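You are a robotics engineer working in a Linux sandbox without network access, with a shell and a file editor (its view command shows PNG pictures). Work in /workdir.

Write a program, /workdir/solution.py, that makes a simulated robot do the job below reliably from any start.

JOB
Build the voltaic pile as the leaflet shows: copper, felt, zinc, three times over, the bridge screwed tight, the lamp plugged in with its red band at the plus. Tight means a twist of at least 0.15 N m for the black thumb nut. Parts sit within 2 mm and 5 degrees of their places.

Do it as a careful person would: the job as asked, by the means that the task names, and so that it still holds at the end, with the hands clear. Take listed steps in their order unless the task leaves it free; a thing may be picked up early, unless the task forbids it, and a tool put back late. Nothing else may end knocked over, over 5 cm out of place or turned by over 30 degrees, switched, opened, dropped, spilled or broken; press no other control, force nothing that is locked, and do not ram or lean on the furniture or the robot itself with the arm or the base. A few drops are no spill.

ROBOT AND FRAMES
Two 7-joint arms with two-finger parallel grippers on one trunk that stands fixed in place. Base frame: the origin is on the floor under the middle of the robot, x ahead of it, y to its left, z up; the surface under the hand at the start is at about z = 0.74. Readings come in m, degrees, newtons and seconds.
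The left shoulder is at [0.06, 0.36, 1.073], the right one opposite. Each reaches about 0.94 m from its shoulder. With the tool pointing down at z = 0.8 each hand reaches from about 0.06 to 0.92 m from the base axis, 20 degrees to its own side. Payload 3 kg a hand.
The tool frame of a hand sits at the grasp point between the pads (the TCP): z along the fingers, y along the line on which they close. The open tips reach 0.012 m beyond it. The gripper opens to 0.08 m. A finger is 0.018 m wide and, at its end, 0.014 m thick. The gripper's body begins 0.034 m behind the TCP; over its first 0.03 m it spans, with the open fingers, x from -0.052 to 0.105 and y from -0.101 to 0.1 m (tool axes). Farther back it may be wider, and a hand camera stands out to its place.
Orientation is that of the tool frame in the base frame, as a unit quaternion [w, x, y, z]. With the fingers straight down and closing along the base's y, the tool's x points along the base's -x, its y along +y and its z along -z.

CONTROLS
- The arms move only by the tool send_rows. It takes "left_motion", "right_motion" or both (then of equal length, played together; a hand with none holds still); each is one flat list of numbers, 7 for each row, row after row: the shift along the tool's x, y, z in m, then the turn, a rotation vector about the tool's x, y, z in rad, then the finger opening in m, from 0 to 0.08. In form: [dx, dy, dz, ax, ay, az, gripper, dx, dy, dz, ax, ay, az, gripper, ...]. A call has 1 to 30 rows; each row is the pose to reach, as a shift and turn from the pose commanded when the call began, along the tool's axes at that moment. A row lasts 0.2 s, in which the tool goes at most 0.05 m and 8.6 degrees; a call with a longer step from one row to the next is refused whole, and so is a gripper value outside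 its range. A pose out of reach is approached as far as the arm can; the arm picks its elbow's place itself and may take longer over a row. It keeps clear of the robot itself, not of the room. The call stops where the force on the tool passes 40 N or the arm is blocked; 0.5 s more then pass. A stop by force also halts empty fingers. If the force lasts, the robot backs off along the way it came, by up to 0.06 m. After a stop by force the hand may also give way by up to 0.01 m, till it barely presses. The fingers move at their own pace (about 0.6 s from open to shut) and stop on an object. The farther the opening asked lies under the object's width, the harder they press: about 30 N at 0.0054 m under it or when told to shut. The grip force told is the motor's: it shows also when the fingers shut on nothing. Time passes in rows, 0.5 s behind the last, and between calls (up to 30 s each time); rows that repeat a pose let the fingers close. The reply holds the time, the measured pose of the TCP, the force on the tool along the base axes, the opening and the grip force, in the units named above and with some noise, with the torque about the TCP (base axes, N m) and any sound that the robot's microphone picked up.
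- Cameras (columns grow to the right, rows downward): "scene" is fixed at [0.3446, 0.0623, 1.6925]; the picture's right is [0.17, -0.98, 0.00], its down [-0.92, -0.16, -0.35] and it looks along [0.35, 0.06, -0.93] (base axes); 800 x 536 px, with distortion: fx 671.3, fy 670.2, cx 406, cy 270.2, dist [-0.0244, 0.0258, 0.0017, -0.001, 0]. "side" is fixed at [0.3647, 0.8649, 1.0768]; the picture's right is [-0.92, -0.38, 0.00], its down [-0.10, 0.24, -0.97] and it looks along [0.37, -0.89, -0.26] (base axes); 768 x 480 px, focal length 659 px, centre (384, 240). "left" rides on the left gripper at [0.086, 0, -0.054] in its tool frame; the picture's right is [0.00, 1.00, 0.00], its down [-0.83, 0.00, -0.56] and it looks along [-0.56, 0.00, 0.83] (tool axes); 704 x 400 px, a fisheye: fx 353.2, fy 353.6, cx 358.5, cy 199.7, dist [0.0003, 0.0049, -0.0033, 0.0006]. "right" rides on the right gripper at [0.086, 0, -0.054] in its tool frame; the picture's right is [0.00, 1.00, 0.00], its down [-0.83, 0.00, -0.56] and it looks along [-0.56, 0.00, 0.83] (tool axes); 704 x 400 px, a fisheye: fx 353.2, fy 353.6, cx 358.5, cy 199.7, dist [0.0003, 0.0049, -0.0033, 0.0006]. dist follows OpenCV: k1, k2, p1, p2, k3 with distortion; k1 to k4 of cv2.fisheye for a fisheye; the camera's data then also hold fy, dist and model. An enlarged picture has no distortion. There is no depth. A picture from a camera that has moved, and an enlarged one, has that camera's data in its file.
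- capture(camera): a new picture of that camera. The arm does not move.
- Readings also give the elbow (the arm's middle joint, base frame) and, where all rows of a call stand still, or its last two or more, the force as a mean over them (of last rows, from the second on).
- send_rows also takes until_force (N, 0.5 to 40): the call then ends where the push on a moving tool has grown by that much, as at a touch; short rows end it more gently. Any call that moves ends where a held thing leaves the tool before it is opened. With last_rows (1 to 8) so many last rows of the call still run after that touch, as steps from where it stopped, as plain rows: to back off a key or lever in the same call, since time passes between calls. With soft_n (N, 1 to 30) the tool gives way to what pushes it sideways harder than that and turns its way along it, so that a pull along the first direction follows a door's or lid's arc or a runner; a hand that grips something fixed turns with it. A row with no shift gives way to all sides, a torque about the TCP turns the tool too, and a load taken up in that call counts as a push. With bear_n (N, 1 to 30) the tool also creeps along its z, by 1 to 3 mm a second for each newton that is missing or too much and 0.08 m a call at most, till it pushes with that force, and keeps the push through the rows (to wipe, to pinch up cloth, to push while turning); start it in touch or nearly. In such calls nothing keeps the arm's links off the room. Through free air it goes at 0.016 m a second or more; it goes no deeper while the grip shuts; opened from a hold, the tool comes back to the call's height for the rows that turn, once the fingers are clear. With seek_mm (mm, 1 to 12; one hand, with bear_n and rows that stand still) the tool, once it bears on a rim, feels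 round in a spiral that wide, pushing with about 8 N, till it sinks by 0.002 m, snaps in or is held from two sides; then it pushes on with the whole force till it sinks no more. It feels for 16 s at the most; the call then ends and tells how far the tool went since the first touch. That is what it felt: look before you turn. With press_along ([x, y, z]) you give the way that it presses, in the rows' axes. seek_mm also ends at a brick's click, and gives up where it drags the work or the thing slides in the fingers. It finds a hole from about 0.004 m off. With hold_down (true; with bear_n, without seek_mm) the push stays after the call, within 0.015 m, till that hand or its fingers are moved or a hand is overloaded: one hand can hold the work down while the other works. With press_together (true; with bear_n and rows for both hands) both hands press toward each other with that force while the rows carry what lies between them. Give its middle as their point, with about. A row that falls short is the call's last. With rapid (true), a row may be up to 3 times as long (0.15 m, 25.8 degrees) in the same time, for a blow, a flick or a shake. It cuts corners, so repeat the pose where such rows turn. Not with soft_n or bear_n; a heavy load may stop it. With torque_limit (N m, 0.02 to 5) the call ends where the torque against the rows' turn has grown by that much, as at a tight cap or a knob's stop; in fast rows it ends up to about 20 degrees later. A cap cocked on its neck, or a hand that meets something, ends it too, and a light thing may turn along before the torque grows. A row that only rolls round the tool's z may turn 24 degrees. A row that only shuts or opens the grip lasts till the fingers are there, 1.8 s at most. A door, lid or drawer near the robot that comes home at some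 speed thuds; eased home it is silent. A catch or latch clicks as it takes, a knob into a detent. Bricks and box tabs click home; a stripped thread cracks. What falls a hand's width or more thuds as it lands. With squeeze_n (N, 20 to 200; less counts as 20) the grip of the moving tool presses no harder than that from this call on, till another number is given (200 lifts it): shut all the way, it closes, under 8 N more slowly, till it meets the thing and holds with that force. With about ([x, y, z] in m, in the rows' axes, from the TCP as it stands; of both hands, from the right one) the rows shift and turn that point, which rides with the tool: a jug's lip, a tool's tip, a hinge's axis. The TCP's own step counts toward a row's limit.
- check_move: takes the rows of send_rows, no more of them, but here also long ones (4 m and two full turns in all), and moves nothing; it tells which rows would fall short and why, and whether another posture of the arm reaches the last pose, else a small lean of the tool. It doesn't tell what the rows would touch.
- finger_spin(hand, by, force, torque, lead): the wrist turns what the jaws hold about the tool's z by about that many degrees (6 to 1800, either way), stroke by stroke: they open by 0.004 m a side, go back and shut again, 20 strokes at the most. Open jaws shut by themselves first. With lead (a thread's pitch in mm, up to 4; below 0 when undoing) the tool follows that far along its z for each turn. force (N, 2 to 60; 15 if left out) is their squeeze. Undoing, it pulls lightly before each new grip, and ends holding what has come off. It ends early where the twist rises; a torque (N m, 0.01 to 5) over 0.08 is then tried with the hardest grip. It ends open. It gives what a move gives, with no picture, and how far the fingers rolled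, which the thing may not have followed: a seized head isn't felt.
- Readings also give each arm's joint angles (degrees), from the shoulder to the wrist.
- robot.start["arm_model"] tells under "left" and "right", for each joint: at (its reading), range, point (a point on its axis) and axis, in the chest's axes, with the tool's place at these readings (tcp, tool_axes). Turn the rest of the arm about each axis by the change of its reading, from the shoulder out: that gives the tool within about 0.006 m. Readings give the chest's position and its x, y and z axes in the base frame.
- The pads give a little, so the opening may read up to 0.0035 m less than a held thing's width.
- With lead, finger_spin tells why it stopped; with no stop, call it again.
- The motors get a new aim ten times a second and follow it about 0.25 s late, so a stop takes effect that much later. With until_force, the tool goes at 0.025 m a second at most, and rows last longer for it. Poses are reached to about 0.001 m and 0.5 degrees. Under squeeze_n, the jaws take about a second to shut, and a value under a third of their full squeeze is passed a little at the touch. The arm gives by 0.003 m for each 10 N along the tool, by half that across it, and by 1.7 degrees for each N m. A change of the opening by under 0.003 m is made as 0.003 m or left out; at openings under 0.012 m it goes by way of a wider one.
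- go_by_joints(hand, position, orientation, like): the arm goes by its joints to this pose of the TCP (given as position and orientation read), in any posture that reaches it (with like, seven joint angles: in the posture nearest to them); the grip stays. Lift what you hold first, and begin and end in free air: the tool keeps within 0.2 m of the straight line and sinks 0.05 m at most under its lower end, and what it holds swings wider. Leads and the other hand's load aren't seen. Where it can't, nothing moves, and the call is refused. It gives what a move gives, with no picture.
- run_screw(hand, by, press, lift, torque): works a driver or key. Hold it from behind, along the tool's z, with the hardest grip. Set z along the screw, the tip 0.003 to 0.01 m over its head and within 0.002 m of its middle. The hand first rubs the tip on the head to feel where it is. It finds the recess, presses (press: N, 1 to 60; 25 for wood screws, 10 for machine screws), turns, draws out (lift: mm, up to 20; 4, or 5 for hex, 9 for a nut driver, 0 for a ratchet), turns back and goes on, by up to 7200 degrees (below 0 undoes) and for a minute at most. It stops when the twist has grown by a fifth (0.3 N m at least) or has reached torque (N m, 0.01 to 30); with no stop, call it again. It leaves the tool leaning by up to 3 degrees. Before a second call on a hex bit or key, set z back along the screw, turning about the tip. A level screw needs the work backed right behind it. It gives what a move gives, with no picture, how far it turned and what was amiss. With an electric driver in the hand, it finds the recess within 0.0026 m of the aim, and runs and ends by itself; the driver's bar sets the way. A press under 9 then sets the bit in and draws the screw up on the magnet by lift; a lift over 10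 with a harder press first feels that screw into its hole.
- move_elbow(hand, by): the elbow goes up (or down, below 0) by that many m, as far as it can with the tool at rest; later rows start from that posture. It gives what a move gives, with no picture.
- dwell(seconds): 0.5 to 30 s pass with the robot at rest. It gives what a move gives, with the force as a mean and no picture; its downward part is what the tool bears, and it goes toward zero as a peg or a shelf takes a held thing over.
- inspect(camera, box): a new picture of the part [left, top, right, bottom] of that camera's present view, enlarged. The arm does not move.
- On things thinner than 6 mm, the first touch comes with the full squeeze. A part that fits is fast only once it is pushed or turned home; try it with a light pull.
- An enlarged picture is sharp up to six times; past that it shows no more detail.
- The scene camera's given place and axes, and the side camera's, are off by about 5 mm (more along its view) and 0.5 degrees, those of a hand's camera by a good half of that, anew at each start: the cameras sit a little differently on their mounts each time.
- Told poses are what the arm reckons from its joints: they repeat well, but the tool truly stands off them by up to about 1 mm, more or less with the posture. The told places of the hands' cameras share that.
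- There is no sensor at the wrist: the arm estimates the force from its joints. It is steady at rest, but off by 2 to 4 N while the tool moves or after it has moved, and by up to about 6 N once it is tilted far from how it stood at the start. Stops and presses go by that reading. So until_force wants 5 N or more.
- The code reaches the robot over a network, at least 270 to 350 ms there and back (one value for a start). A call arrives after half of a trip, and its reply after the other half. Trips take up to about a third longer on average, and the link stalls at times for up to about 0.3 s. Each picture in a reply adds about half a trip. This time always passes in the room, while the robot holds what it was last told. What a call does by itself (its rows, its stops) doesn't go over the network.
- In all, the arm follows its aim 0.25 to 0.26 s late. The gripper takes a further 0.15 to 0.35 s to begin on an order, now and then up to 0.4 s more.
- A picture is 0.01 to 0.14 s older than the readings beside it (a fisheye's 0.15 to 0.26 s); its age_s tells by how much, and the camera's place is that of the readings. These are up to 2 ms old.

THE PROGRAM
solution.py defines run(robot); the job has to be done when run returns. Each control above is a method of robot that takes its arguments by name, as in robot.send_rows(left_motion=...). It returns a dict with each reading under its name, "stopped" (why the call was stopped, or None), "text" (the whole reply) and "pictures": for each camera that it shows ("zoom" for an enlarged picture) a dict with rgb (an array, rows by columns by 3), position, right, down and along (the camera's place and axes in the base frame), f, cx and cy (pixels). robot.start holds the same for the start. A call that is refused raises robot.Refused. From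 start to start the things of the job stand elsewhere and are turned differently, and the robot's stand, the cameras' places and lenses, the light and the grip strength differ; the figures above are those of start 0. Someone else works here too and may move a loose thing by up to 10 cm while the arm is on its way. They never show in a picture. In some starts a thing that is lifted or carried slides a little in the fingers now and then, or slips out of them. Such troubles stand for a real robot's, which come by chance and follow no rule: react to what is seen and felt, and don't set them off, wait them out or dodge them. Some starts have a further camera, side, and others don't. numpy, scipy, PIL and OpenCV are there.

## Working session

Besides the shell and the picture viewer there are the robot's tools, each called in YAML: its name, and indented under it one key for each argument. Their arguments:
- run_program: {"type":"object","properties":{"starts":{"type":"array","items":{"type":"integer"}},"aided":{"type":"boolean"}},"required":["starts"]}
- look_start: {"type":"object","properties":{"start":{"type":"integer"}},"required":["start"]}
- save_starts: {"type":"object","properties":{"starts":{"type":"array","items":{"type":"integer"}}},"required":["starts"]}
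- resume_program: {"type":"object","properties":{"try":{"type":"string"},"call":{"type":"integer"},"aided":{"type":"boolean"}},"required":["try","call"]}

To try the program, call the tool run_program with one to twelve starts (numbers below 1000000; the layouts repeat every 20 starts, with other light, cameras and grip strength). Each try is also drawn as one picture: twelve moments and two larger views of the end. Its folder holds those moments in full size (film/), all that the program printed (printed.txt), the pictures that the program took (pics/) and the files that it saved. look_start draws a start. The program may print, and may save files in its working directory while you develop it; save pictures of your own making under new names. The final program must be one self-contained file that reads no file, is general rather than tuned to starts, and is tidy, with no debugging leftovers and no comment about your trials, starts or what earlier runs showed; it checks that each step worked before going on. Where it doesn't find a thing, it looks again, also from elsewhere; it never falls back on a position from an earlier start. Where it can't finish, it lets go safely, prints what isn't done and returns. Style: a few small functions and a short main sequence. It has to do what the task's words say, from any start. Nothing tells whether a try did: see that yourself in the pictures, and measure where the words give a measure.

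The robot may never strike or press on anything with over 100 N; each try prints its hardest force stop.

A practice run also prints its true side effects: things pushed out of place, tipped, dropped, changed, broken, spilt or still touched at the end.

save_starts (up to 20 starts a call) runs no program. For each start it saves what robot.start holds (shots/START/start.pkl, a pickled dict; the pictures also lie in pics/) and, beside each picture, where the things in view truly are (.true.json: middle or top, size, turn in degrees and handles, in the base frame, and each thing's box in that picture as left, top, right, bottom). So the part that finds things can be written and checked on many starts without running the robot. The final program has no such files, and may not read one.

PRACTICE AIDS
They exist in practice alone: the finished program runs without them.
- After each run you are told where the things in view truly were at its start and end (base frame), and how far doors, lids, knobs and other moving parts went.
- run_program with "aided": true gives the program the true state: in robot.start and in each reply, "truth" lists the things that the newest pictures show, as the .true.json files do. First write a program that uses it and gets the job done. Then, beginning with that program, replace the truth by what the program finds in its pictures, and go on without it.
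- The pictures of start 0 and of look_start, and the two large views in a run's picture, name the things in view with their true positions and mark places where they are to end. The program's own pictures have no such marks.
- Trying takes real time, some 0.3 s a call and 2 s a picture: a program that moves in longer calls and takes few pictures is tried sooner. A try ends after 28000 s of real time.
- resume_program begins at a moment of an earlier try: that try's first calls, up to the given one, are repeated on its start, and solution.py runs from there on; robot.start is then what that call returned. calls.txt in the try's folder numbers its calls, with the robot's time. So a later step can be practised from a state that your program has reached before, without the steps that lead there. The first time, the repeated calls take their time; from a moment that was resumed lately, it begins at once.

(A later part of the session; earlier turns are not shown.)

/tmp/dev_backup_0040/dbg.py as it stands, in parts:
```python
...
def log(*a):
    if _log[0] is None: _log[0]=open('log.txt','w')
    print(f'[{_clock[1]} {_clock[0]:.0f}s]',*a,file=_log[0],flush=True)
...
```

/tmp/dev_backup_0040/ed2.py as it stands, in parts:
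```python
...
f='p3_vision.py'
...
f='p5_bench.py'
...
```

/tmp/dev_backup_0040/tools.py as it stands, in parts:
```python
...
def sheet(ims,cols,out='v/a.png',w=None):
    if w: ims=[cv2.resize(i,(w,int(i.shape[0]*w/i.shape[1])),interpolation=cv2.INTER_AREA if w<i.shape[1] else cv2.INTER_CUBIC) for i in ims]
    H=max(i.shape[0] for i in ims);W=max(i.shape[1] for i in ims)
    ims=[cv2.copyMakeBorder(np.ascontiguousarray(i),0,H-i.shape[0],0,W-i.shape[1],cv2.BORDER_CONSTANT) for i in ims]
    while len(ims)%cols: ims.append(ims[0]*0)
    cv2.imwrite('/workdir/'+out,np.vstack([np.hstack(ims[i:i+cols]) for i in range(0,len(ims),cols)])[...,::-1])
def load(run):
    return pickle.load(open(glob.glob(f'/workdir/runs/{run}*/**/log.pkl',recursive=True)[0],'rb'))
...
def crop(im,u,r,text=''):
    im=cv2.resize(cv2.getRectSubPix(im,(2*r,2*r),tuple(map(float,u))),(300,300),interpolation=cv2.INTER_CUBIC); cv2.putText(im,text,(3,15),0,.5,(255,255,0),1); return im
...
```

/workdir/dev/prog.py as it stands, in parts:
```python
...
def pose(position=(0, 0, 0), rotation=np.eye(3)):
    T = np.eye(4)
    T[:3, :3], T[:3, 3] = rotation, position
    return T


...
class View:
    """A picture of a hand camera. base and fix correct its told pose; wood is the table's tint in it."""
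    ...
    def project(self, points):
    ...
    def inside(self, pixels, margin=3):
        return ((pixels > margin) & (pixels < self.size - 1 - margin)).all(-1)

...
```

run_program:
  starts: [1,2,4,5,8,13,16,19]
  aided: true

```text
start 1: the program ran to its end; ended at 1906 s after 756 calls; force stops 1, the hardest at 40 N; side effects: none; picture: runs/057_start1/film.png
truly, at the start (base frame, m): pile stand middle [0.568, 0.141, 0.78], turned -29.0 degrees; copper disc middle [0.695, 0.385, 0.759], turned -91.0 degrees; felt disc middle [0.551, 0.388, 0.76], turned -91.0 degrees; zinc disc middle [0.562, -0.077, 0.759], turned -89.0 degrees; copper disc middle [0.55, 0.312, 0.759], turned -91.0 degrees; felt disc middle [0.706, -0.074, 0.76], turned -89.0 degrees; zinc disc middle [0.622, 0.31, 0.759], turned -91.0 degrees; copper disc middle [0.634, -0.075, 0.759], turned -89.0 degrees; felt disc middle [0.694, 0.309, 0.76], turned -91.0 degrees; zinc disc middle [0.623, 0.386, 0.759], turned -91.0 degrees; brass bridge middle [0.686, -0.142, 0.759], turned 1.0 degrees; black thumb nut middle [0.69, -0.185, 0.755], turned 144.0 degrees; black thumb nut middle [0.611, -0.195, 0.755], turned 13.0 degrees; lamp plug middle [0.467, -0.128, 0.75], turned -96.0 degrees; fittings board middle [0.635, -0.128, 0.753], turned -89.0 degrees; disc board middle [0.623, 0.348, 0.75], turned -91.0 degrees
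truly, at the end (base frame, m): pile stand middle [0.568, 0.141, 0.78], turned -29.0 degrees; copper disc middle [0.695, 0.385, 0.759], turned -91.0 degrees; felt disc middle [0.551, 0.388, 0.76], turned -91.0 degrees; zinc disc middle [0.41, -0.3, 0.742], turned 39.0 degrees; copper disc middle [0.55, 0.312, 0.759], turned -91.0 degrees; felt disc middle [0.706, -0.075, 0.76], turned -88.0 degrees; zinc disc middle [0.622, 0.31, 0.759], turned -91.0 degrees; copper disc middle [0.41, -0.3, 0.746], turned 24.0 degrees; felt disc middle [0.41, 0.299, 0.743], turned 21.0 degrees; zinc disc middle [0.623, 0.386, 0.759], turned -91.0 degrees; brass bridge middle [0.699, -0.157, 0.756], turned 122.0 degrees; black thumb nut middle [0.69, -0.186, 0.755], turned 144.0 degrees; black thumb nut middle [0.611, -0.196, 0.755], turned 13.0 degrees; lamp plug middle [0.467, -0.128, 0.75], turned -96.0 degrees; disc board middle [0.623, 0.348, 0.75], turned -91.0 degrees; orange t-shirt middle [0.589, 0.697, 0.771], its own corners (two of the hem, then the upper outer ends) [[0.621, 0.708, 0.749], [0.595, 0.715, 0.741], [0.531, 0.783, 0.741], [0.616, 0.597, 0.742]], the middle of its top edge [0.545, 0.68, 0.742], 21% lying open
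Step 1: no hand can take the bridge where it stands.
Step 1: no hand can take the bridge where it stands.
Step 1: no hand can take the bridge where it stands.
Step 1: no hand can take the bridge where it stands.
Step 1: no hand can take the bridge where it stands.
Step 1: no hand can take the bridge where it stands.
FAIL bridge 5 ([0.699, -0.157, 0.756], 122.0, 145, [0.748, 0.764])

start 2: the program ran to its end; ended at 3744 s after 1270 calls; force stops 0; side effects: none; picture: runs/057_start2/film.png
truly, at the start (base frame, m): pile stand middle [0.668, -0.012, 0.78], turned -105.0 degrees; copper disc middle [0.767, 0.249, 0.759], turned -93.0 degrees; felt disc middle [0.623, 0.256, 0.76], turned -93.0 degrees; zinc disc middle [0.613, -0.222, 0.759], turned -90.0 degrees; copper disc middle [0.62, 0.18, 0.759], turned -93.0 degrees; felt disc middle [0.757, -0.222, 0.76], turned -90.0 degrees; zinc disc middle [0.692, 0.177, 0.759], turned -93.0 degrees; copper disc middle [0.685, -0.222, 0.759], turned -90.0 degrees; felt disc middle [0.764, 0.173, 0.76], turned -93.0 degrees; zinc disc middle [0.695, 0.252, 0.759], turned -93.0 degrees; brass bridge middle [0.735, -0.29, 0.759], turned 0.0 degrees; black thumb nut middle [0.75, -0.344, 0.755], turned -90.0 degrees; black thumb nut middle [0.688, -0.352, 0.755], turned -152.0 degrees; lamp plug middle [0.535, -0.289, 0.75], turned -23.0 degrees; disc board middle [0.693, 0.214, 0.75], turned -93.0 degrees; orange t-shirt middle [0.639, 0.547, 0.771], its own corners (two of the hem, then the upper outer ends) [[0.671, 0.558, 0.749], [0.645, 0.565, 0.741], [0.581, 0.633, 0.741], [0.666, 0.447, 0.742]], the middle of its top edge [0.595, 0.53, 0.742], 21% lying open
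truly, at the end (base frame, m): pile stand middle [0.668, -0.012, 0.78], turned -105.0 degrees; copper disc middle [0.768, 0.249, 0.759], turned -93.0 degrees; felt disc middle [0.659, 0.145, 0.753], turned 17.0 degrees; zinc disc middle [0.613, -0.222, 0.759], turned -90.0 degrees; copper disc middle [0.675, 0.126, 0.751], turned -58.0 degrees; felt disc middle [0.661, 0.126, 0.759], turned -72.0 degrees; zinc disc middle [0.69, 0.118, 0.751], turned -65.0 degrees; copper disc middle [0.471, 0.2, 0.752], turned 176.0 degrees; felt disc middle [0.469, 0.198, 0.747], turned -74.0 degrees; zinc disc middle [0.47, 0.196, 0.742], turned -112.0 degrees; brass bridge middle [0.644, -0.139, 0.742], turned -9.0 degrees; black thumb nut middle [0.75, -0.344, 0.755], turned -90.0 degrees; black thumb nut middle [0.688, -0.352, 0.755], turned -152.0 degrees; lamp plug middle [0.535, -0.289, 0.75], turned -23.0 degrees; orange t-shirt middle [0.639, 0.547, 0.771], its own corners (two of the hem, then the upper outer ends) [[0.671, 0.558, 0.749], [0.645, 0.565, 0.741], [0.581, 0.633, 0.741], [0.666, 0.447, 0.742]], the middle of its top edge [0.595, 0.53, 0.742], 21% lying open; fittings board middle [0.685, -0.275, 0.753], turned -90.0 degrees
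Step 1: no hand can take the bridge where it lies.
Step 1: no hand can take the bridge where it lies.
Step 1: no hand can take the bridge where it lies.
Step 1: no hand can take the bridge where it lies.
Step 1: no hand can take the bridge where it lies.
Step 1: no hand can take the bridge where it lies.
FAIL bridge 2 ([0.644, -0.14, 0.742], -10.0, 180, [0.74, 0.744])
Step 1: the hand met something on its way to the zinc.
Step 1: the hand met something on its way to the zinc.
Step 1: the hand met something on its way to the zinc.
Step 1: the copper is no longer where it was.
Step 1: the hand met something on its way to the copper.

start 4: the program ran to its end; ended at 3474 s after 1179 calls; force stops 0; side effects: none; picture: runs/057_start4/film.png
truly, at the start (base frame, m): pile stand middle [0.633, 0.207, 0.78], turned -3.0 degrees; copper disc middle [0.697, 0.456, 0.759], turned -90.0 degrees; felt disc middle [0.553, 0.456, 0.76], turned -90.0 degrees; zinc disc middle [0.56, -0.025, 0.759], turned -90.0 degrees; copper disc middle [0.554, 0.38, 0.759], turned -90.0 degrees; felt disc middle [0.704, -0.026, 0.76], turned -90.0 degrees; zinc disc middle [0.626, 0.38, 0.759], turned -90.0 degrees; copper disc middle [0.632, -0.025, 0.759], turned -90.0 degrees; felt disc middle [0.698, 0.38, 0.76], turned -90.0 degrees; zinc disc middle [0.625, 0.456, 0.759], turned -90.0 degrees; brass bridge middle [0.681, -0.094, 0.759], turned 0.0 degrees; black thumb nut middle [0.734, -0.143, 0.755], turned 130.0 degrees; black thumb nut middle [0.664, -0.138, 0.755], turned 33.0 degrees; lamp plug middle [0.495, -0.091, 0.75], turned -119.0 degrees; fittings board middle [0.632, -0.078, 0.753], turned -90.0 degrees; disc board middle [0.626, 0.418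, 0.75], turned -90.0 degrees
truly, at the end (base frame, m): pile stand middle [0.633, 0.207, 0.78], turned -3.0 degrees; copper disc middle [0.697, 0.456, 0.759], turned -90.0 degrees; felt disc middle [0.553, 0.456, 0.76], turned -90.0 degrees; zinc disc middle [0.56, -0.025, 0.759], turned -90.0 degrees; copper disc middle [0.41, 0.2, 0.752], turned -4.0 degrees; felt disc middle [0.413, 0.198, 0.747], turned -22.0 degrees; zinc disc middle [0.403, 0.204, 0.742], turned 37.0 degrees; copper disc middle [0.632, -0.025, 0.759], turned -90.0 degrees; felt disc middle [0.698, 0.38, 0.76], turned -90.0 degrees; zinc disc middle [0.625, 0.456, 0.759], turned -90.0 degrees; brass bridge middle [0.669, 0.033, 0.742], turned -13.0 degrees; black thumb nut middle [0.734, -0.143, 0.755], turned 130.0 degrees; black thumb nut middle [0.664, -0.138, 0.755], turned 33.0 degrees; lamp plug middle [0.495, -0.091, 0.75], turned -119.0 degrees; disc board middle [0.626, 0.418, 0.75], turned -90.0 degrees; orange t-shirt middle [0.589, 0.747, 0.771], its own corners (two of the hem, then the upper outer ends) [[0.621, 0.758, 0.749], [0.595, 0.765, 0.741], [0.531, 0.833, 0.741], [0.616, 0.647, 0.742]], the middle of its top edge [0.545, 0.73, 0.742], 21% lying open
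Step 1: no bridge is to be seen.
Step 1: no bridge is to be seen.
Step 1: no bridge is to be seen.
Step 1: no bridge is to be seen.
Step 1: no bridge is to be seen.
Step 1: no bridge is to be seen.
FAIL bridge 1 ([0.664, 0.03, 0.746], -14.0, 169, [0.74, 0.753])
Step 1: the part slipped out of the fingers.

start 5: the program ran to its end; ended at 2566 s after 923 calls; force stops 0; side effects: none; picture: runs/057_start5/film.png
truly, at the start (base frame, m): pile stand middle [0.6, -0.015, 0.78], turned -20.0 degrees; copper disc middle [0.757, 0.238, 0.759], turned -90.0 degrees; felt disc middle [0.613, 0.238, 0.76], turned -90.0 degrees; zinc disc middle [0.613, -0.222, 0.759], turned -90.0 degrees; copper disc middle [0.613, 0.162, 0.759], turned -90.0 degrees; felt disc middle [0.757, -0.222, 0.76], turned -90.0 degrees; zinc disc middle [0.685, 0.162, 0.759], turned -90.0 degrees; copper disc middle [0.685, -0.222, 0.759], turned -90.0 degrees; felt disc middle [0.757, 0.162, 0.76], turned -90.0 degrees; zinc disc middle [0.685, 0.238, 0.759], turned -90.0 degrees; brass bridge middle [0.735, -0.29, 0.759], turned 0.0 degrees; black thumb nut middle [0.787, -0.35, 0.755], turned -112.0 degrees; black thumb nut middle [0.591, -0.351, 0.755], turned -30.0 degrees; lamp plug middle [0.535, -0.247, 0.75], turned 141.0 degrees; disc board middle [0.685, 0.2, 0.75], turned -90.0 degrees; fittings board middle [0.685, -0.275, 0.753], turned -90.0 degrees
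truly, at the end (base frame, m): pile stand middle [0.6, -0.015, 0.78], turned -20.0 degrees; copper disc middle [0.47, 0.3, 0.742], turned -163.0 degrees; felt disc middle [0.41, -0.2, 0.747], turned -140.0 degrees; zinc disc middle [0.613, -0.222, 0.759], turned -90.0 degrees; copper disc middle [0.581, 0.122, 0.749], turned -108.0 degrees; felt disc middle [0.757, -0.222, 0.76], turned -90.0 degrees; zinc disc middle [0.411, -0.2, 0.742], turned 34.0 degrees; copper disc middle [0.693, -0.225, 0.761], turned -92.0 degrees; felt disc middle [0.58, 0.222, 0.751], turned -130.0 degrees; zinc disc middle [0.685, 0.238, 0.759], turned -90.0 degrees; brass bridge middle [0.712, -0.226, 0.755], turned 69.0 degrees; black thumb nut middle [0.787, -0.35, 0.755], turned -112.0 degrees; black thumb nut middle [0.591, -0.351, 0.755], turned -30.0 degrees; lamp plug middle [0.535, -0.247, 0.75], turned 141.0 degrees; orange t-shirt middle [0.639, 0.547, 0.771], its own corners (two of the hem, then the upper outer ends) [[0.671, 0.558, 0.749], [0.645, 0.565, 0.741], [0.581, 0.633, 0.741], [0.666, 0.447, 0.742]], the middle of its top edge [0.595, 0.53, 0.742], 21% lying open; fittings board middle [0.685, -0.275, 0.753], turned -90.0 degrees
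Step 1: no hand can take the bridge where it stands.
Step 1: no hand can take the bridge where it stands.
Step 1: no hand can take the bridge where it stands.
Step 1: no hand can take the bridge where it lies.
Step 1: no hand can take the bridge where it lies.
Step 1: no hand can take the bridge where it stands.
FAIL bridge 1 ([0.712, -0.226, 0.755], 69.0, 30, [0.748, 0.762])
Step 1: the part slipped out of the fingers.

start 8: the program ran to its end; ended at 2305 s after 898 calls; force stops 0; side effects: none; picture: runs/057_start8/film.png
truly, at the start (base frame, m): pile stand middle [0.643, 0.107, 0.78], turned -16.0 degrees; copper disc middle [0.687, 0.404, 0.759], turned -78.0 degrees; felt disc middle [0.546, 0.373, 0.76], turned -78.0 degrees; zinc disc middle [0.563, -0.072, 0.759], turned -90.0 degrees; copper disc middle [0.562, 0.299, 0.759], turned -78.0 degrees; felt disc middle [0.707, -0.072, 0.76], turned -90.0 degrees; zinc disc middle [0.632, 0.314, 0.759], turned -78.0 degrees; copper disc middle [0.635, -0.072, 0.759], turned -90.0 degrees; felt disc middle [0.703, 0.329, 0.76], turned -78.0 degrees; zinc disc middle [0.616, 0.389, 0.759], turned -78.0 degrees; brass bridge middle [0.685, -0.14, 0.759], turned 0.0 degrees; black thumb nut middle [0.683, -0.19, 0.755], turned -122.0 degrees; black thumb nut middle [0.625, -0.194, 0.755], turned -90.0 degrees; lamp plug middle [0.497, -0.091, 0.75], turned -159.0 degrees; disc board middle [0.624, 0.351, 0.75], turned -78.0 degrees; fittings board middle [0.635, -0.125, 0.753], turned -90.0 degrees
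truly, at the end (base frame, m): pile stand middle [0.643, 0.107, 0.78], turned -16.0 degrees; copper disc middle [0.687, 0.404, 0.759], turned -78.0 degrees; felt disc middle [0.546, 0.373, 0.76], turned -78.0 degrees; zinc disc middle [0.563, -0.072, 0.759], turned -86.0 degrees; copper disc middle [0.562, 0.299, 0.759], turned -78.0 degrees; felt disc middle [0.411, -0.201, 0.743], turned -63.0 degrees; zinc disc middle [0.411, 0.2, 0.742], turned -177.0 degrees; copper disc middle [0.409, 0.2, 0.746], turned -42.0 degrees; felt disc middle [0.703, 0.329, 0.76], turned -78.0 degrees; zinc disc middle [0.616, 0.389, 0.759], turned -78.0 degrees; brass bridge middle [0.725, -0.155, 0.755], turned -87.0 degrees; black thumb nut middle [0.682, -0.189, 0.755], turned -122.0 degrees; black thumb nut middle [0.624, -0.193, 0.755], turned -90.0 degrees; lamp plug middle [0.497, -0.091, 0.75], turned -159.0 degrees; disc board middle [0.624, 0.351, 0.75], turned -78.0 degrees; orange t-shirt middle [0.589, 0.697, 0.771], its own corners (two of the hem, then the upper outer ends) [[0.621, 0.708, 0.749], [0.595, 0.715, 0.741], [0.531, 0.783, 0.741], [0.616, 0.597, 0.742]], the middle of its top edge [0.545, 0.68, 0.742], 21% lying open
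Step 1: the hand met something on its way to the bridge.
Step 1: no hand can take the bridge where it lies.
Step 1: no hand can take the bridge where it stands.
Step 1: the fingers didn't close well on the bridge.
Step 1: the fingers didn't close well on the bridge.
Step 1: the fingers didn't close well on the bridge.
Step 1: the part slipped out of the fingers.
Step 1: no hand can take the bridge where it lies.
Step 1: no hand can take the bridge where it lies.
Step 1: no hand can take the bridge where it lies.
Step 1: no hand can take the bridge where it lies.
Step 1: no hand can take the bridge where it lies.
Step 1: no hand can take the bridge where it lies.
FAIL bridge 5 ([0.725, -0.155, 0.755], -87.0, 26, [0.748, 0.761])

start 13: the program ran to its end; ended at 3919 s after 1370 calls; force stops 0; side effects: none; picture: runs/057_start13/film.png
truly, at the start (base frame, m): pile stand middle [0.594, 0.029, 0.78], turned -156.0 degrees; copper disc middle [0.747, 0.318, 0.759], turned -83.0 degrees; felt disc middle [0.604, 0.299, 0.76], turned -83.0 degrees; zinc disc middle [0.623, -0.17, 0.759], turned -88.0 degrees; copper disc middle [0.614, 0.224, 0.759], turned -83.0 degrees; felt disc middle [0.767, -0.166, 0.76], turned -88.0 degrees; zinc disc middle [0.685, 0.233, 0.759], turned -83.0 degrees; copper disc middle [0.695, -0.168, 0.759], turned -88.0 degrees; felt disc middle [0.757, 0.243, 0.76], turned -83.0 degrees; zinc disc middle [0.675, 0.309, 0.759], turned -83.0 degrees; brass bridge middle [0.747, -0.235, 0.759], turned 2.0 degrees; black thumb nut middle [0.764, -0.288, 0.755], turned -88.0 degrees; black thumb nut middle [0.689, -0.29, 0.755], turned -88.0 degrees; lamp plug middle [0.54, -0.282, 0.75], turned -86.0 degrees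; disc board middle [0.68, 0.271, 0.75], turned -83.0 degrees; fittings board middle [0.697, -0.221, 0.753], turned -88.0 degrees
truly, at the end (base frame, m): pile stand middle [0.594, 0.029, 0.78], turned -156.0 degrees; copper disc middle [0.747, 0.318, 0.759], turned -83.0 degrees; felt disc middle [0.604, 0.299, 0.76], turned -83.0 degrees; zinc disc middle [0.41, 0.199, 0.742], turned 179.0 degrees; copper disc middle [0.614, 0.224, 0.759], turned -83.0 degrees; felt disc middle [0.413, 0.199, 0.747], turned 117.0 degrees; zinc disc middle [0.685, 0.233, 0.759], turned -83.0 degrees; copper disc middle [0.47, 0.2, 0.742], turned 34.0 degrees; felt disc middle [0.757, 0.243, 0.76], turned -83.0 degrees; zinc disc middle [0.675, 0.309, 0.759], turned -83.0 degrees; brass bridge middle [0.725, -0.15, 0.755], turned 63.0 degrees; black thumb nut middle [0.764, -0.288, 0.755], turned -88.0 degrees; black thumb nut middle [0.689, -0.291, 0.755], turned -88.0 degrees; lamp plug middle [0.54, -0.282, 0.75], turned -86.0 degrees; orange t-shirt middle [0.639, 0.597, 0.771], its own corners (two of the hem, then the upper outer ends) [[0.671, 0.608, 0.749], [0.645, 0.615, 0.741], [0.581, 0.683, 0.741], [0.666, 0.497, 0.742]], the middle of its top edge [0.595, 0.58, 0.742], 21% lying open; disc board middle [0.68, 0.271, 0.75], turned -83.0 degrees
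Step 1: no bridge is to be seen.
Step 1: no bridge is to be seen.
Step 1: no bridge is to be seen.
Step 1: no bridge is to be seen.
Step 1: no bridge is to be seen.
Step 1: no bridge is to be seen.
FAIL bridge 1 ([0.732, -0.151, 0.75], 70.0, 0, [0.748, 0.752])
Step 1: the hand met something on its way to the copper.
Step 1: the fingers didn't close well on the copper.
Step 1: the hand met something on its way to the copper.
Step 1: the hand met something on its way to the copper.
Step 1: the hand met something on its way to the copper.
Step 1: the hand met something on its way to the copper.
Step 1: the hand met something on its way to the copper.
Step 1: the fingers didn't close well on the copper.

start 16: the program ran to its end; ended at 1860 s after 663 calls; force stops 0; side effects: none; picture: runs/057_start16/film.png
truly, at the start (base frame, m): pile stand middle [0.567, 0.051, 0.78], turned -169.0 degrees; copper disc middle [0.709, 0.348, 0.759], turned -87.0 degrees; felt disc middle [0.566, 0.34, 0.76], turned -87.0 degrees; zinc disc middle [0.563, -0.122, 0.759], turned -90.0 degrees; copper disc middle [0.57, 0.264, 0.759], turned -87.0 degrees; felt disc middle [0.707, -0.122, 0.76], turned -90.0 degrees; zinc disc middle [0.642, 0.268, 0.759], turned -87.0 degrees; copper disc middle [0.635, -0.122, 0.759], turned -90.0 degrees; felt disc middle [0.714, 0.272, 0.76], turned -87.0 degrees; zinc disc middle [0.637, 0.344, 0.759], turned -87.0 degrees; brass bridge middle [0.685, -0.19, 0.759], turned 0.0 degrees; black thumb nut middle [0.61, -0.252, 0.755], turned 47.0 degrees; black thumb nut middle [0.604, -0.203, 0.755], turned -45.0 degrees; lamp plug middle [0.504, -0.221, 0.754], turned 149.0 degrees; fittings board middle [0.635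, -0.175, 0.753], turned -90.0 degrees; disc board middle [0.64, 0.306, 0.75], turned -87.0 degrees
truly, at the end (base frame, m): pile stand middle [0.567, 0.051, 0.78], turned -169.0 degrees; copper disc middle [0.709, 0.348, 0.759], turned -87.0 degrees; felt disc middle [0.566, 0.34, 0.76], turned -87.0 degrees; zinc disc middle [0.416, 0.198, 0.742], turned 30.0 degrees; copper disc middle [0.411, -0.3, 0.748], turned -57.0 degrees; felt disc middle [0.404, -0.302, 0.743], turned -25.0 degrees; zinc disc middle [0.642, 0.268, 0.759], turned -87.0 degrees; copper disc middle [0.635, -0.122, 0.759], turned -90.0 degrees; felt disc middle [0.714, 0.272, 0.76], turned -87.0 degrees; zinc disc middle [0.637, 0.344, 0.759], turned -87.0 degrees; brass bridge middle [0.606, -0.027, 0.742], turned 16.0 degrees; black thumb nut middle [0.61, -0.252, 0.755], turned 47.0 degrees; black thumb nut middle [0.604, -0.203, 0.755], turned -45.0 degrees; lamp plug middle [0.504, -0.221, 0.754], turned 149.0 degrees; orange t-shirt middle [0.589, 0.647, 0.771], its own corners (two of the hem, then the upper outer ends) [[0.621, 0.658, 0.749], [0.595, 0.665, 0.741], [0.531, 0.733, 0.741], [0.616, 0.547, 0.742]], the middle of its top edge [0.545, 0.63, 0.742], 21% lying open; disc board middle [0.64, 0.306, 0.75], turned -87.0 degrees
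Step 1: no hand can take the bridge where it lies.
Step 1: no hand can take the bridge where it lies.
Step 1: no hand can take the bridge where it lies.
Step 1: no hand can take the bridge where it lies.
Step 1: no hand can take the bridge where it lies.
Step 1: no hand can take the bridge where it lies.
FAIL bridge 1 ([0.6, -0.029, 0.742], 19.0, 0, [0.74, 0.744])
Step 1: the hand met something on its way to the zinc.
Step 1: the hand met something on its way to the felt.

start 19: the program ran to its end; ended at 4909 s after 1684 calls; force stops 0; side effects: volta zinc2 on the floor; picture: runs/057_start19/film.png
truly, at the start (base frame, m): pile stand middle [0.64, 0.113, 0.78], turned 5.0 degrees; copper disc middle [0.715, 0.36, 0.759], turned -97.0 degrees; felt disc middle [0.572, 0.378, 0.76], turned -97.0 degrees; zinc disc middle [0.544, -0.129, 0.759], turned -86.0 degrees; copper disc middle [0.562, 0.303, 0.759], turned -97.0 degrees; felt disc middle [0.688, -0.118, 0.76], turned -86.0 degrees; zinc disc middle [0.634, 0.294, 0.759], turned -97.0 degrees; copper disc middle [0.616, -0.124, 0.759], turned -86.0 degrees; felt disc middle [0.705, 0.285, 0.76], turned -97.0 degrees; zinc disc middle [0.643, 0.369, 0.759], turned -97.0 degrees; brass bridge middle [0.671, -0.188, 0.759], turned 4.0 degrees; black thumb nut middle [0.667, -0.25, 0.755], turned 79.0 degrees; black thumb nut middle [0.616, -0.246, 0.755], turned -86.0 degrees; lamp plug middle [0.504, -0.221, 0.756], turned -176.0 degrees; fittings board middle [0.62, -0.176, 0.753], turned -86.0 degrees; disc board middle [0.638, 0.332, 0.75], turned -97.0 degrees
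truly, at the end (base frame, m): pile stand middle [0.64, 0.113, 0.78], turned 5.0 degrees; copper disc middle [0.41, 0.2, 0.752], turned 119.0 degrees; felt disc middle [0.572, 0.378, 0.76], turned -97.0 degrees; zinc disc middle [0.41, 0.195, 0.742], turned 165.0 degrees; copper disc middle [0.636, 0.232, 0.742], turned 106.0 degrees; felt disc middle [0.597, -0.141, 0.77], turned -31.0 degrees; zinc disc middle [0.62, 0.301, 0.758], turned -116.0 degrees; copper disc middle [0.609, -0.142, 0.77], turned -30.0 degrees; felt disc middle [0.41, 0.195, 0.747], turned -79.0 degrees; zinc disc middle [-1.598, 0.837, 0.002], turned -56.0 degrees; brass bridge middle [0.681, -0.199, 0.75], turned -73.0 degrees; black thumb nut middle [0.662, -0.251, 0.755], turned 74.0 degrees; black thumb nut middle [0.616, -0.246, 0.755], turned -86.0 degrees; lamp plug middle [0.504, -0.221, 0.756], turned -176.0 degrees; orange t-shirt middle [0.589, 0.647, 0.771], its own corners (two of the hem, then the upper outer ends) [[0.621, 0.658, 0.749], [0.595, 0.665, 0.741], [0.531, 0.733, 0.741], [0.616, 0.547, 0.742]], the middle of its top edge [0.545, 0.63, 0.742], 21% lying open; disc board middle [0.639, 0.332, 0.75], turned -97.0 degrees
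Step 1: no bridge is to be seen.
Step 1: no bridge is to be seen.
Step 1: no bridge is to be seen.
Step 1: no bridge is to be seen.
Step 1: no bridge is to be seen.
Step 1: the part slipped out of the fingers.
Step 1: no hand can take the bridge where it lies.
Step 1: no hand can take the bridge where it lies.
Step 1: no hand can take the bridge where it lies.
Step 1: no hand can take the bridge where it lies.
Step 1: no hand can take the bridge where it lies.
Step 1: no hand can take the bridge where it lies.
FAIL bridge 10 ([0.681, -0.199, 0.75], -73.0, 0, [0.748, 0.752])
Step 1: the hand met something on its way to the zinc.
Step 1: the fingers didn't close well on the zinc.
```

```bash
cd /workdir/runs; for d in 057_*; do echo "== $d"; grep -E "DROP bridge|RESULT bridge" $d/log.txt | sed -E 's/^\[([0-9]+) [0-9]+s\] /\1 /; s/DROP bridge [0-9]+ \[[^]]*\] y\S+ t\S+ TRUTH//; s/RESULT bridge //' | paste -sd' ' | fold -w 250; done; cat 057_*/log.txt | grep RESULT | awk '{print $4,$6,$8}' | sort | uniq -c
```

```text
== 057_start1
92 0 ok tries 1 calls 7 99  ([0.56, 0.009, 0.742], 35.0, 0, [0.74, 0.744]) 110 1 ok tries 1 calls 11 117  ([0.627, -0.038, 0.75], 18.0, 18, [0.74, 0.76]) 127 2 ok tries 1 calls 10 134  ([0.67, -0.012, 0.747], 100.0, 174, [0.74, 0.754]) 145 3 ok tries
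 1 calls 11 153  ([0.636, -0.013, 0.747], -130.0, 174, [0.74, 0.754]) 165 4 ok tries 1 calls 12 172  ([0.699, -0.157, 0.756], 122.0, 145, [0.748, 0.764]) 190 5 FAIL tries 6 calls 18
== 057_start13
82 0 ok tries 1 calls 7 89  ([0.732, -0.151, 0.75], 70.0, 0, [0.748, 0.752]) 739 1 FAIL tries 6 calls 650
== 057_start16
90 0 ok tries 1 calls 7 97  ([0.6, -0.029, 0.742], 19.0, 0, [0.74, 0.744]) 174 1 FAIL tries 6 calls 77
== 057_start19
81 0 ok tries 1 calls 7 88  ([0.652, -0.1, 0.75], -91.0, 0, [0.748, 0.752]) 542 1 ok tries 6 calls 454 549  ([0.635, -0.021, 0.742], -110.0, 0, [0.74, 0.744]) 560 2 ok tries 1 calls 11 567  ([0.644, 0.001, 0.742], -144.0, 0, [0.74, 0.744]) 593 3 ok t
ries 2 calls 26 601  ([0.641, -0.006, 0.742], 44.0, 0, [0.74, 0.744]) 615 4 ok tries 1 calls 14 622  ([0.632, -0.013, 0.742], -40.0, 0, [0.74, 0.744]) 634 5 ok tries 1 calls 12 641  ([0.657, -0.097, 0.75], -87.0, 0, [0.748, 0.752]) 741 6 ok tries 1 c
alls 100 748  ([0.697, -0.073, 0.749], -36.0, 9, [0.74, 0.758]) 760 7 ok tries 1 calls 12 767  ([0.655, -0.006, 0.742], 35.0, 0, [0.74, 0.744]) 781 8 ok tries 1 calls 14 789  ([0.672, -0.124, 0.763], 8.0, 1, [0.76, 0.765]) 800 9 ok tries 1 calls 11 8
07  ([0.681, -0.199, 0.75], -73.0, 0, [0.748, 0.752]) 875 10 FAIL tries 6 calls 68
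== 057_start2
78 0 ok tries 1 calls 7 85  ([0.727, -0.13, 0.742], 53.0, 180, [0.74, 0.744]) 96 1 ok tries 1 calls 11 103  ([0.644, -0.14, 0.742], -10.0, 180, [0.74, 0.744]) 174 2 FAIL tries 6 calls 71
== 057_start4
85 0 ok tries 1 calls 8 93  ([0.664, 0.03, 0.746], -14.0, 169, [0.74, 0.753]) 660 1 FAIL tries 6 calls 567
== 057_start5
85 0 ok tries 1 calls 7 93  ([0.712, -0.226, 0.755], 69.0, 30, [0.748, 0.762]) 222 1 FAIL tries 6 calls 129
== 057_start8
89 0 ok tries 1 calls 9 96  ([0.677, -0.128, 0.759], -21.0, 0, [0.757, 0.761]) 132 1 ok tries 2 calls 36 140  ([0.672, -0.115, 0.755], 92.0, 27, [0.748, 0.762]) 306 2 ok tries 6 calls 166 313  ([0.602, 0.071, 0.764], 124.0, 7, [0.757, 0.77]) 346 3 ok
 tries 2 calls 33 355  ([0.622, -0.026, 0.749], -126.0, 8, [0.74, 0.758]) 388 4 ok tries 2 calls 33 395  ([0.725, -0.155, 0.755], -87.0, 26, [0.748, 0.761]) 465 5 FAIL tries 6 calls 70
      8 bridge FAIL 6
     20 bridge ok 1
      4 bridge ok 2
      2 bridge ok 6
     49 copper ok 1
      5 copper ok 2
      1 copper ok 3
      1 copper ok 6
     55 felt ok 1
      1 felt ok 2
     68 zinc ok 1
      3 zinc ok 2
      1 zinc ok 4
```

```bash
cd /workdir/dev; cat > v57.py <<'E'
import re,glob,cv2,json,sys
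from tools import *
import prog as P
def picmap(d):
    fs=sorted([f for f in glob.glob(d+'/pics/*.png') if not f.split('/')[-1].startswith('000')],key=lambda f:int(f.split('/')[-1].split('_')[0]))
    cs=[int(l.split()[0]) for l in open(d+'/calls.txt') if l.split()[-1] in('capture','inspect')]
    assert len(fs)==len(cs),(len(fs),len(cs))
    return dict(zip(cs,fs))
def get(f):
    p=json.load(open(f[:-4]+'.json')); p['rgb']=cv2.imread(f)[...,::-1]; return p
if __name__=='__main__':
  ims=[]
  for d in sorted(glob.glob(f'/workdir/runs/{sys.argv[1]}_*')):
    L=open(d+'/log.txt').read(); pm=picmap(d)
    for m in re.finditer(r'RESULT (\w+) (\d+) FAIL',L):
        n,t=re.findall(r'\[(\d+) \d+s\] DROP .* TRUTH (.*)',L[:m.start()])[-1]; t=eval(t); c=np.array(t[0])
        for k in [k for k in sorted(pm) if k>int(n)]:
            v=P.View(get(pm[k]))
            if v.inside(v.project(c),100):
                ims.append(cv2.resize(crop(np.clip(v.image,0,255).astype(np.uint8),v.project(c),int(v.focal[0]*.085/np.linalg.norm(v.pose[:3,3]-c)),f'{d[-7:]} {k} t{t[2]}'),(380,380))); break
  sheet(ims,4)
E
python3 v57.py 057
```

```text
(no output)
```

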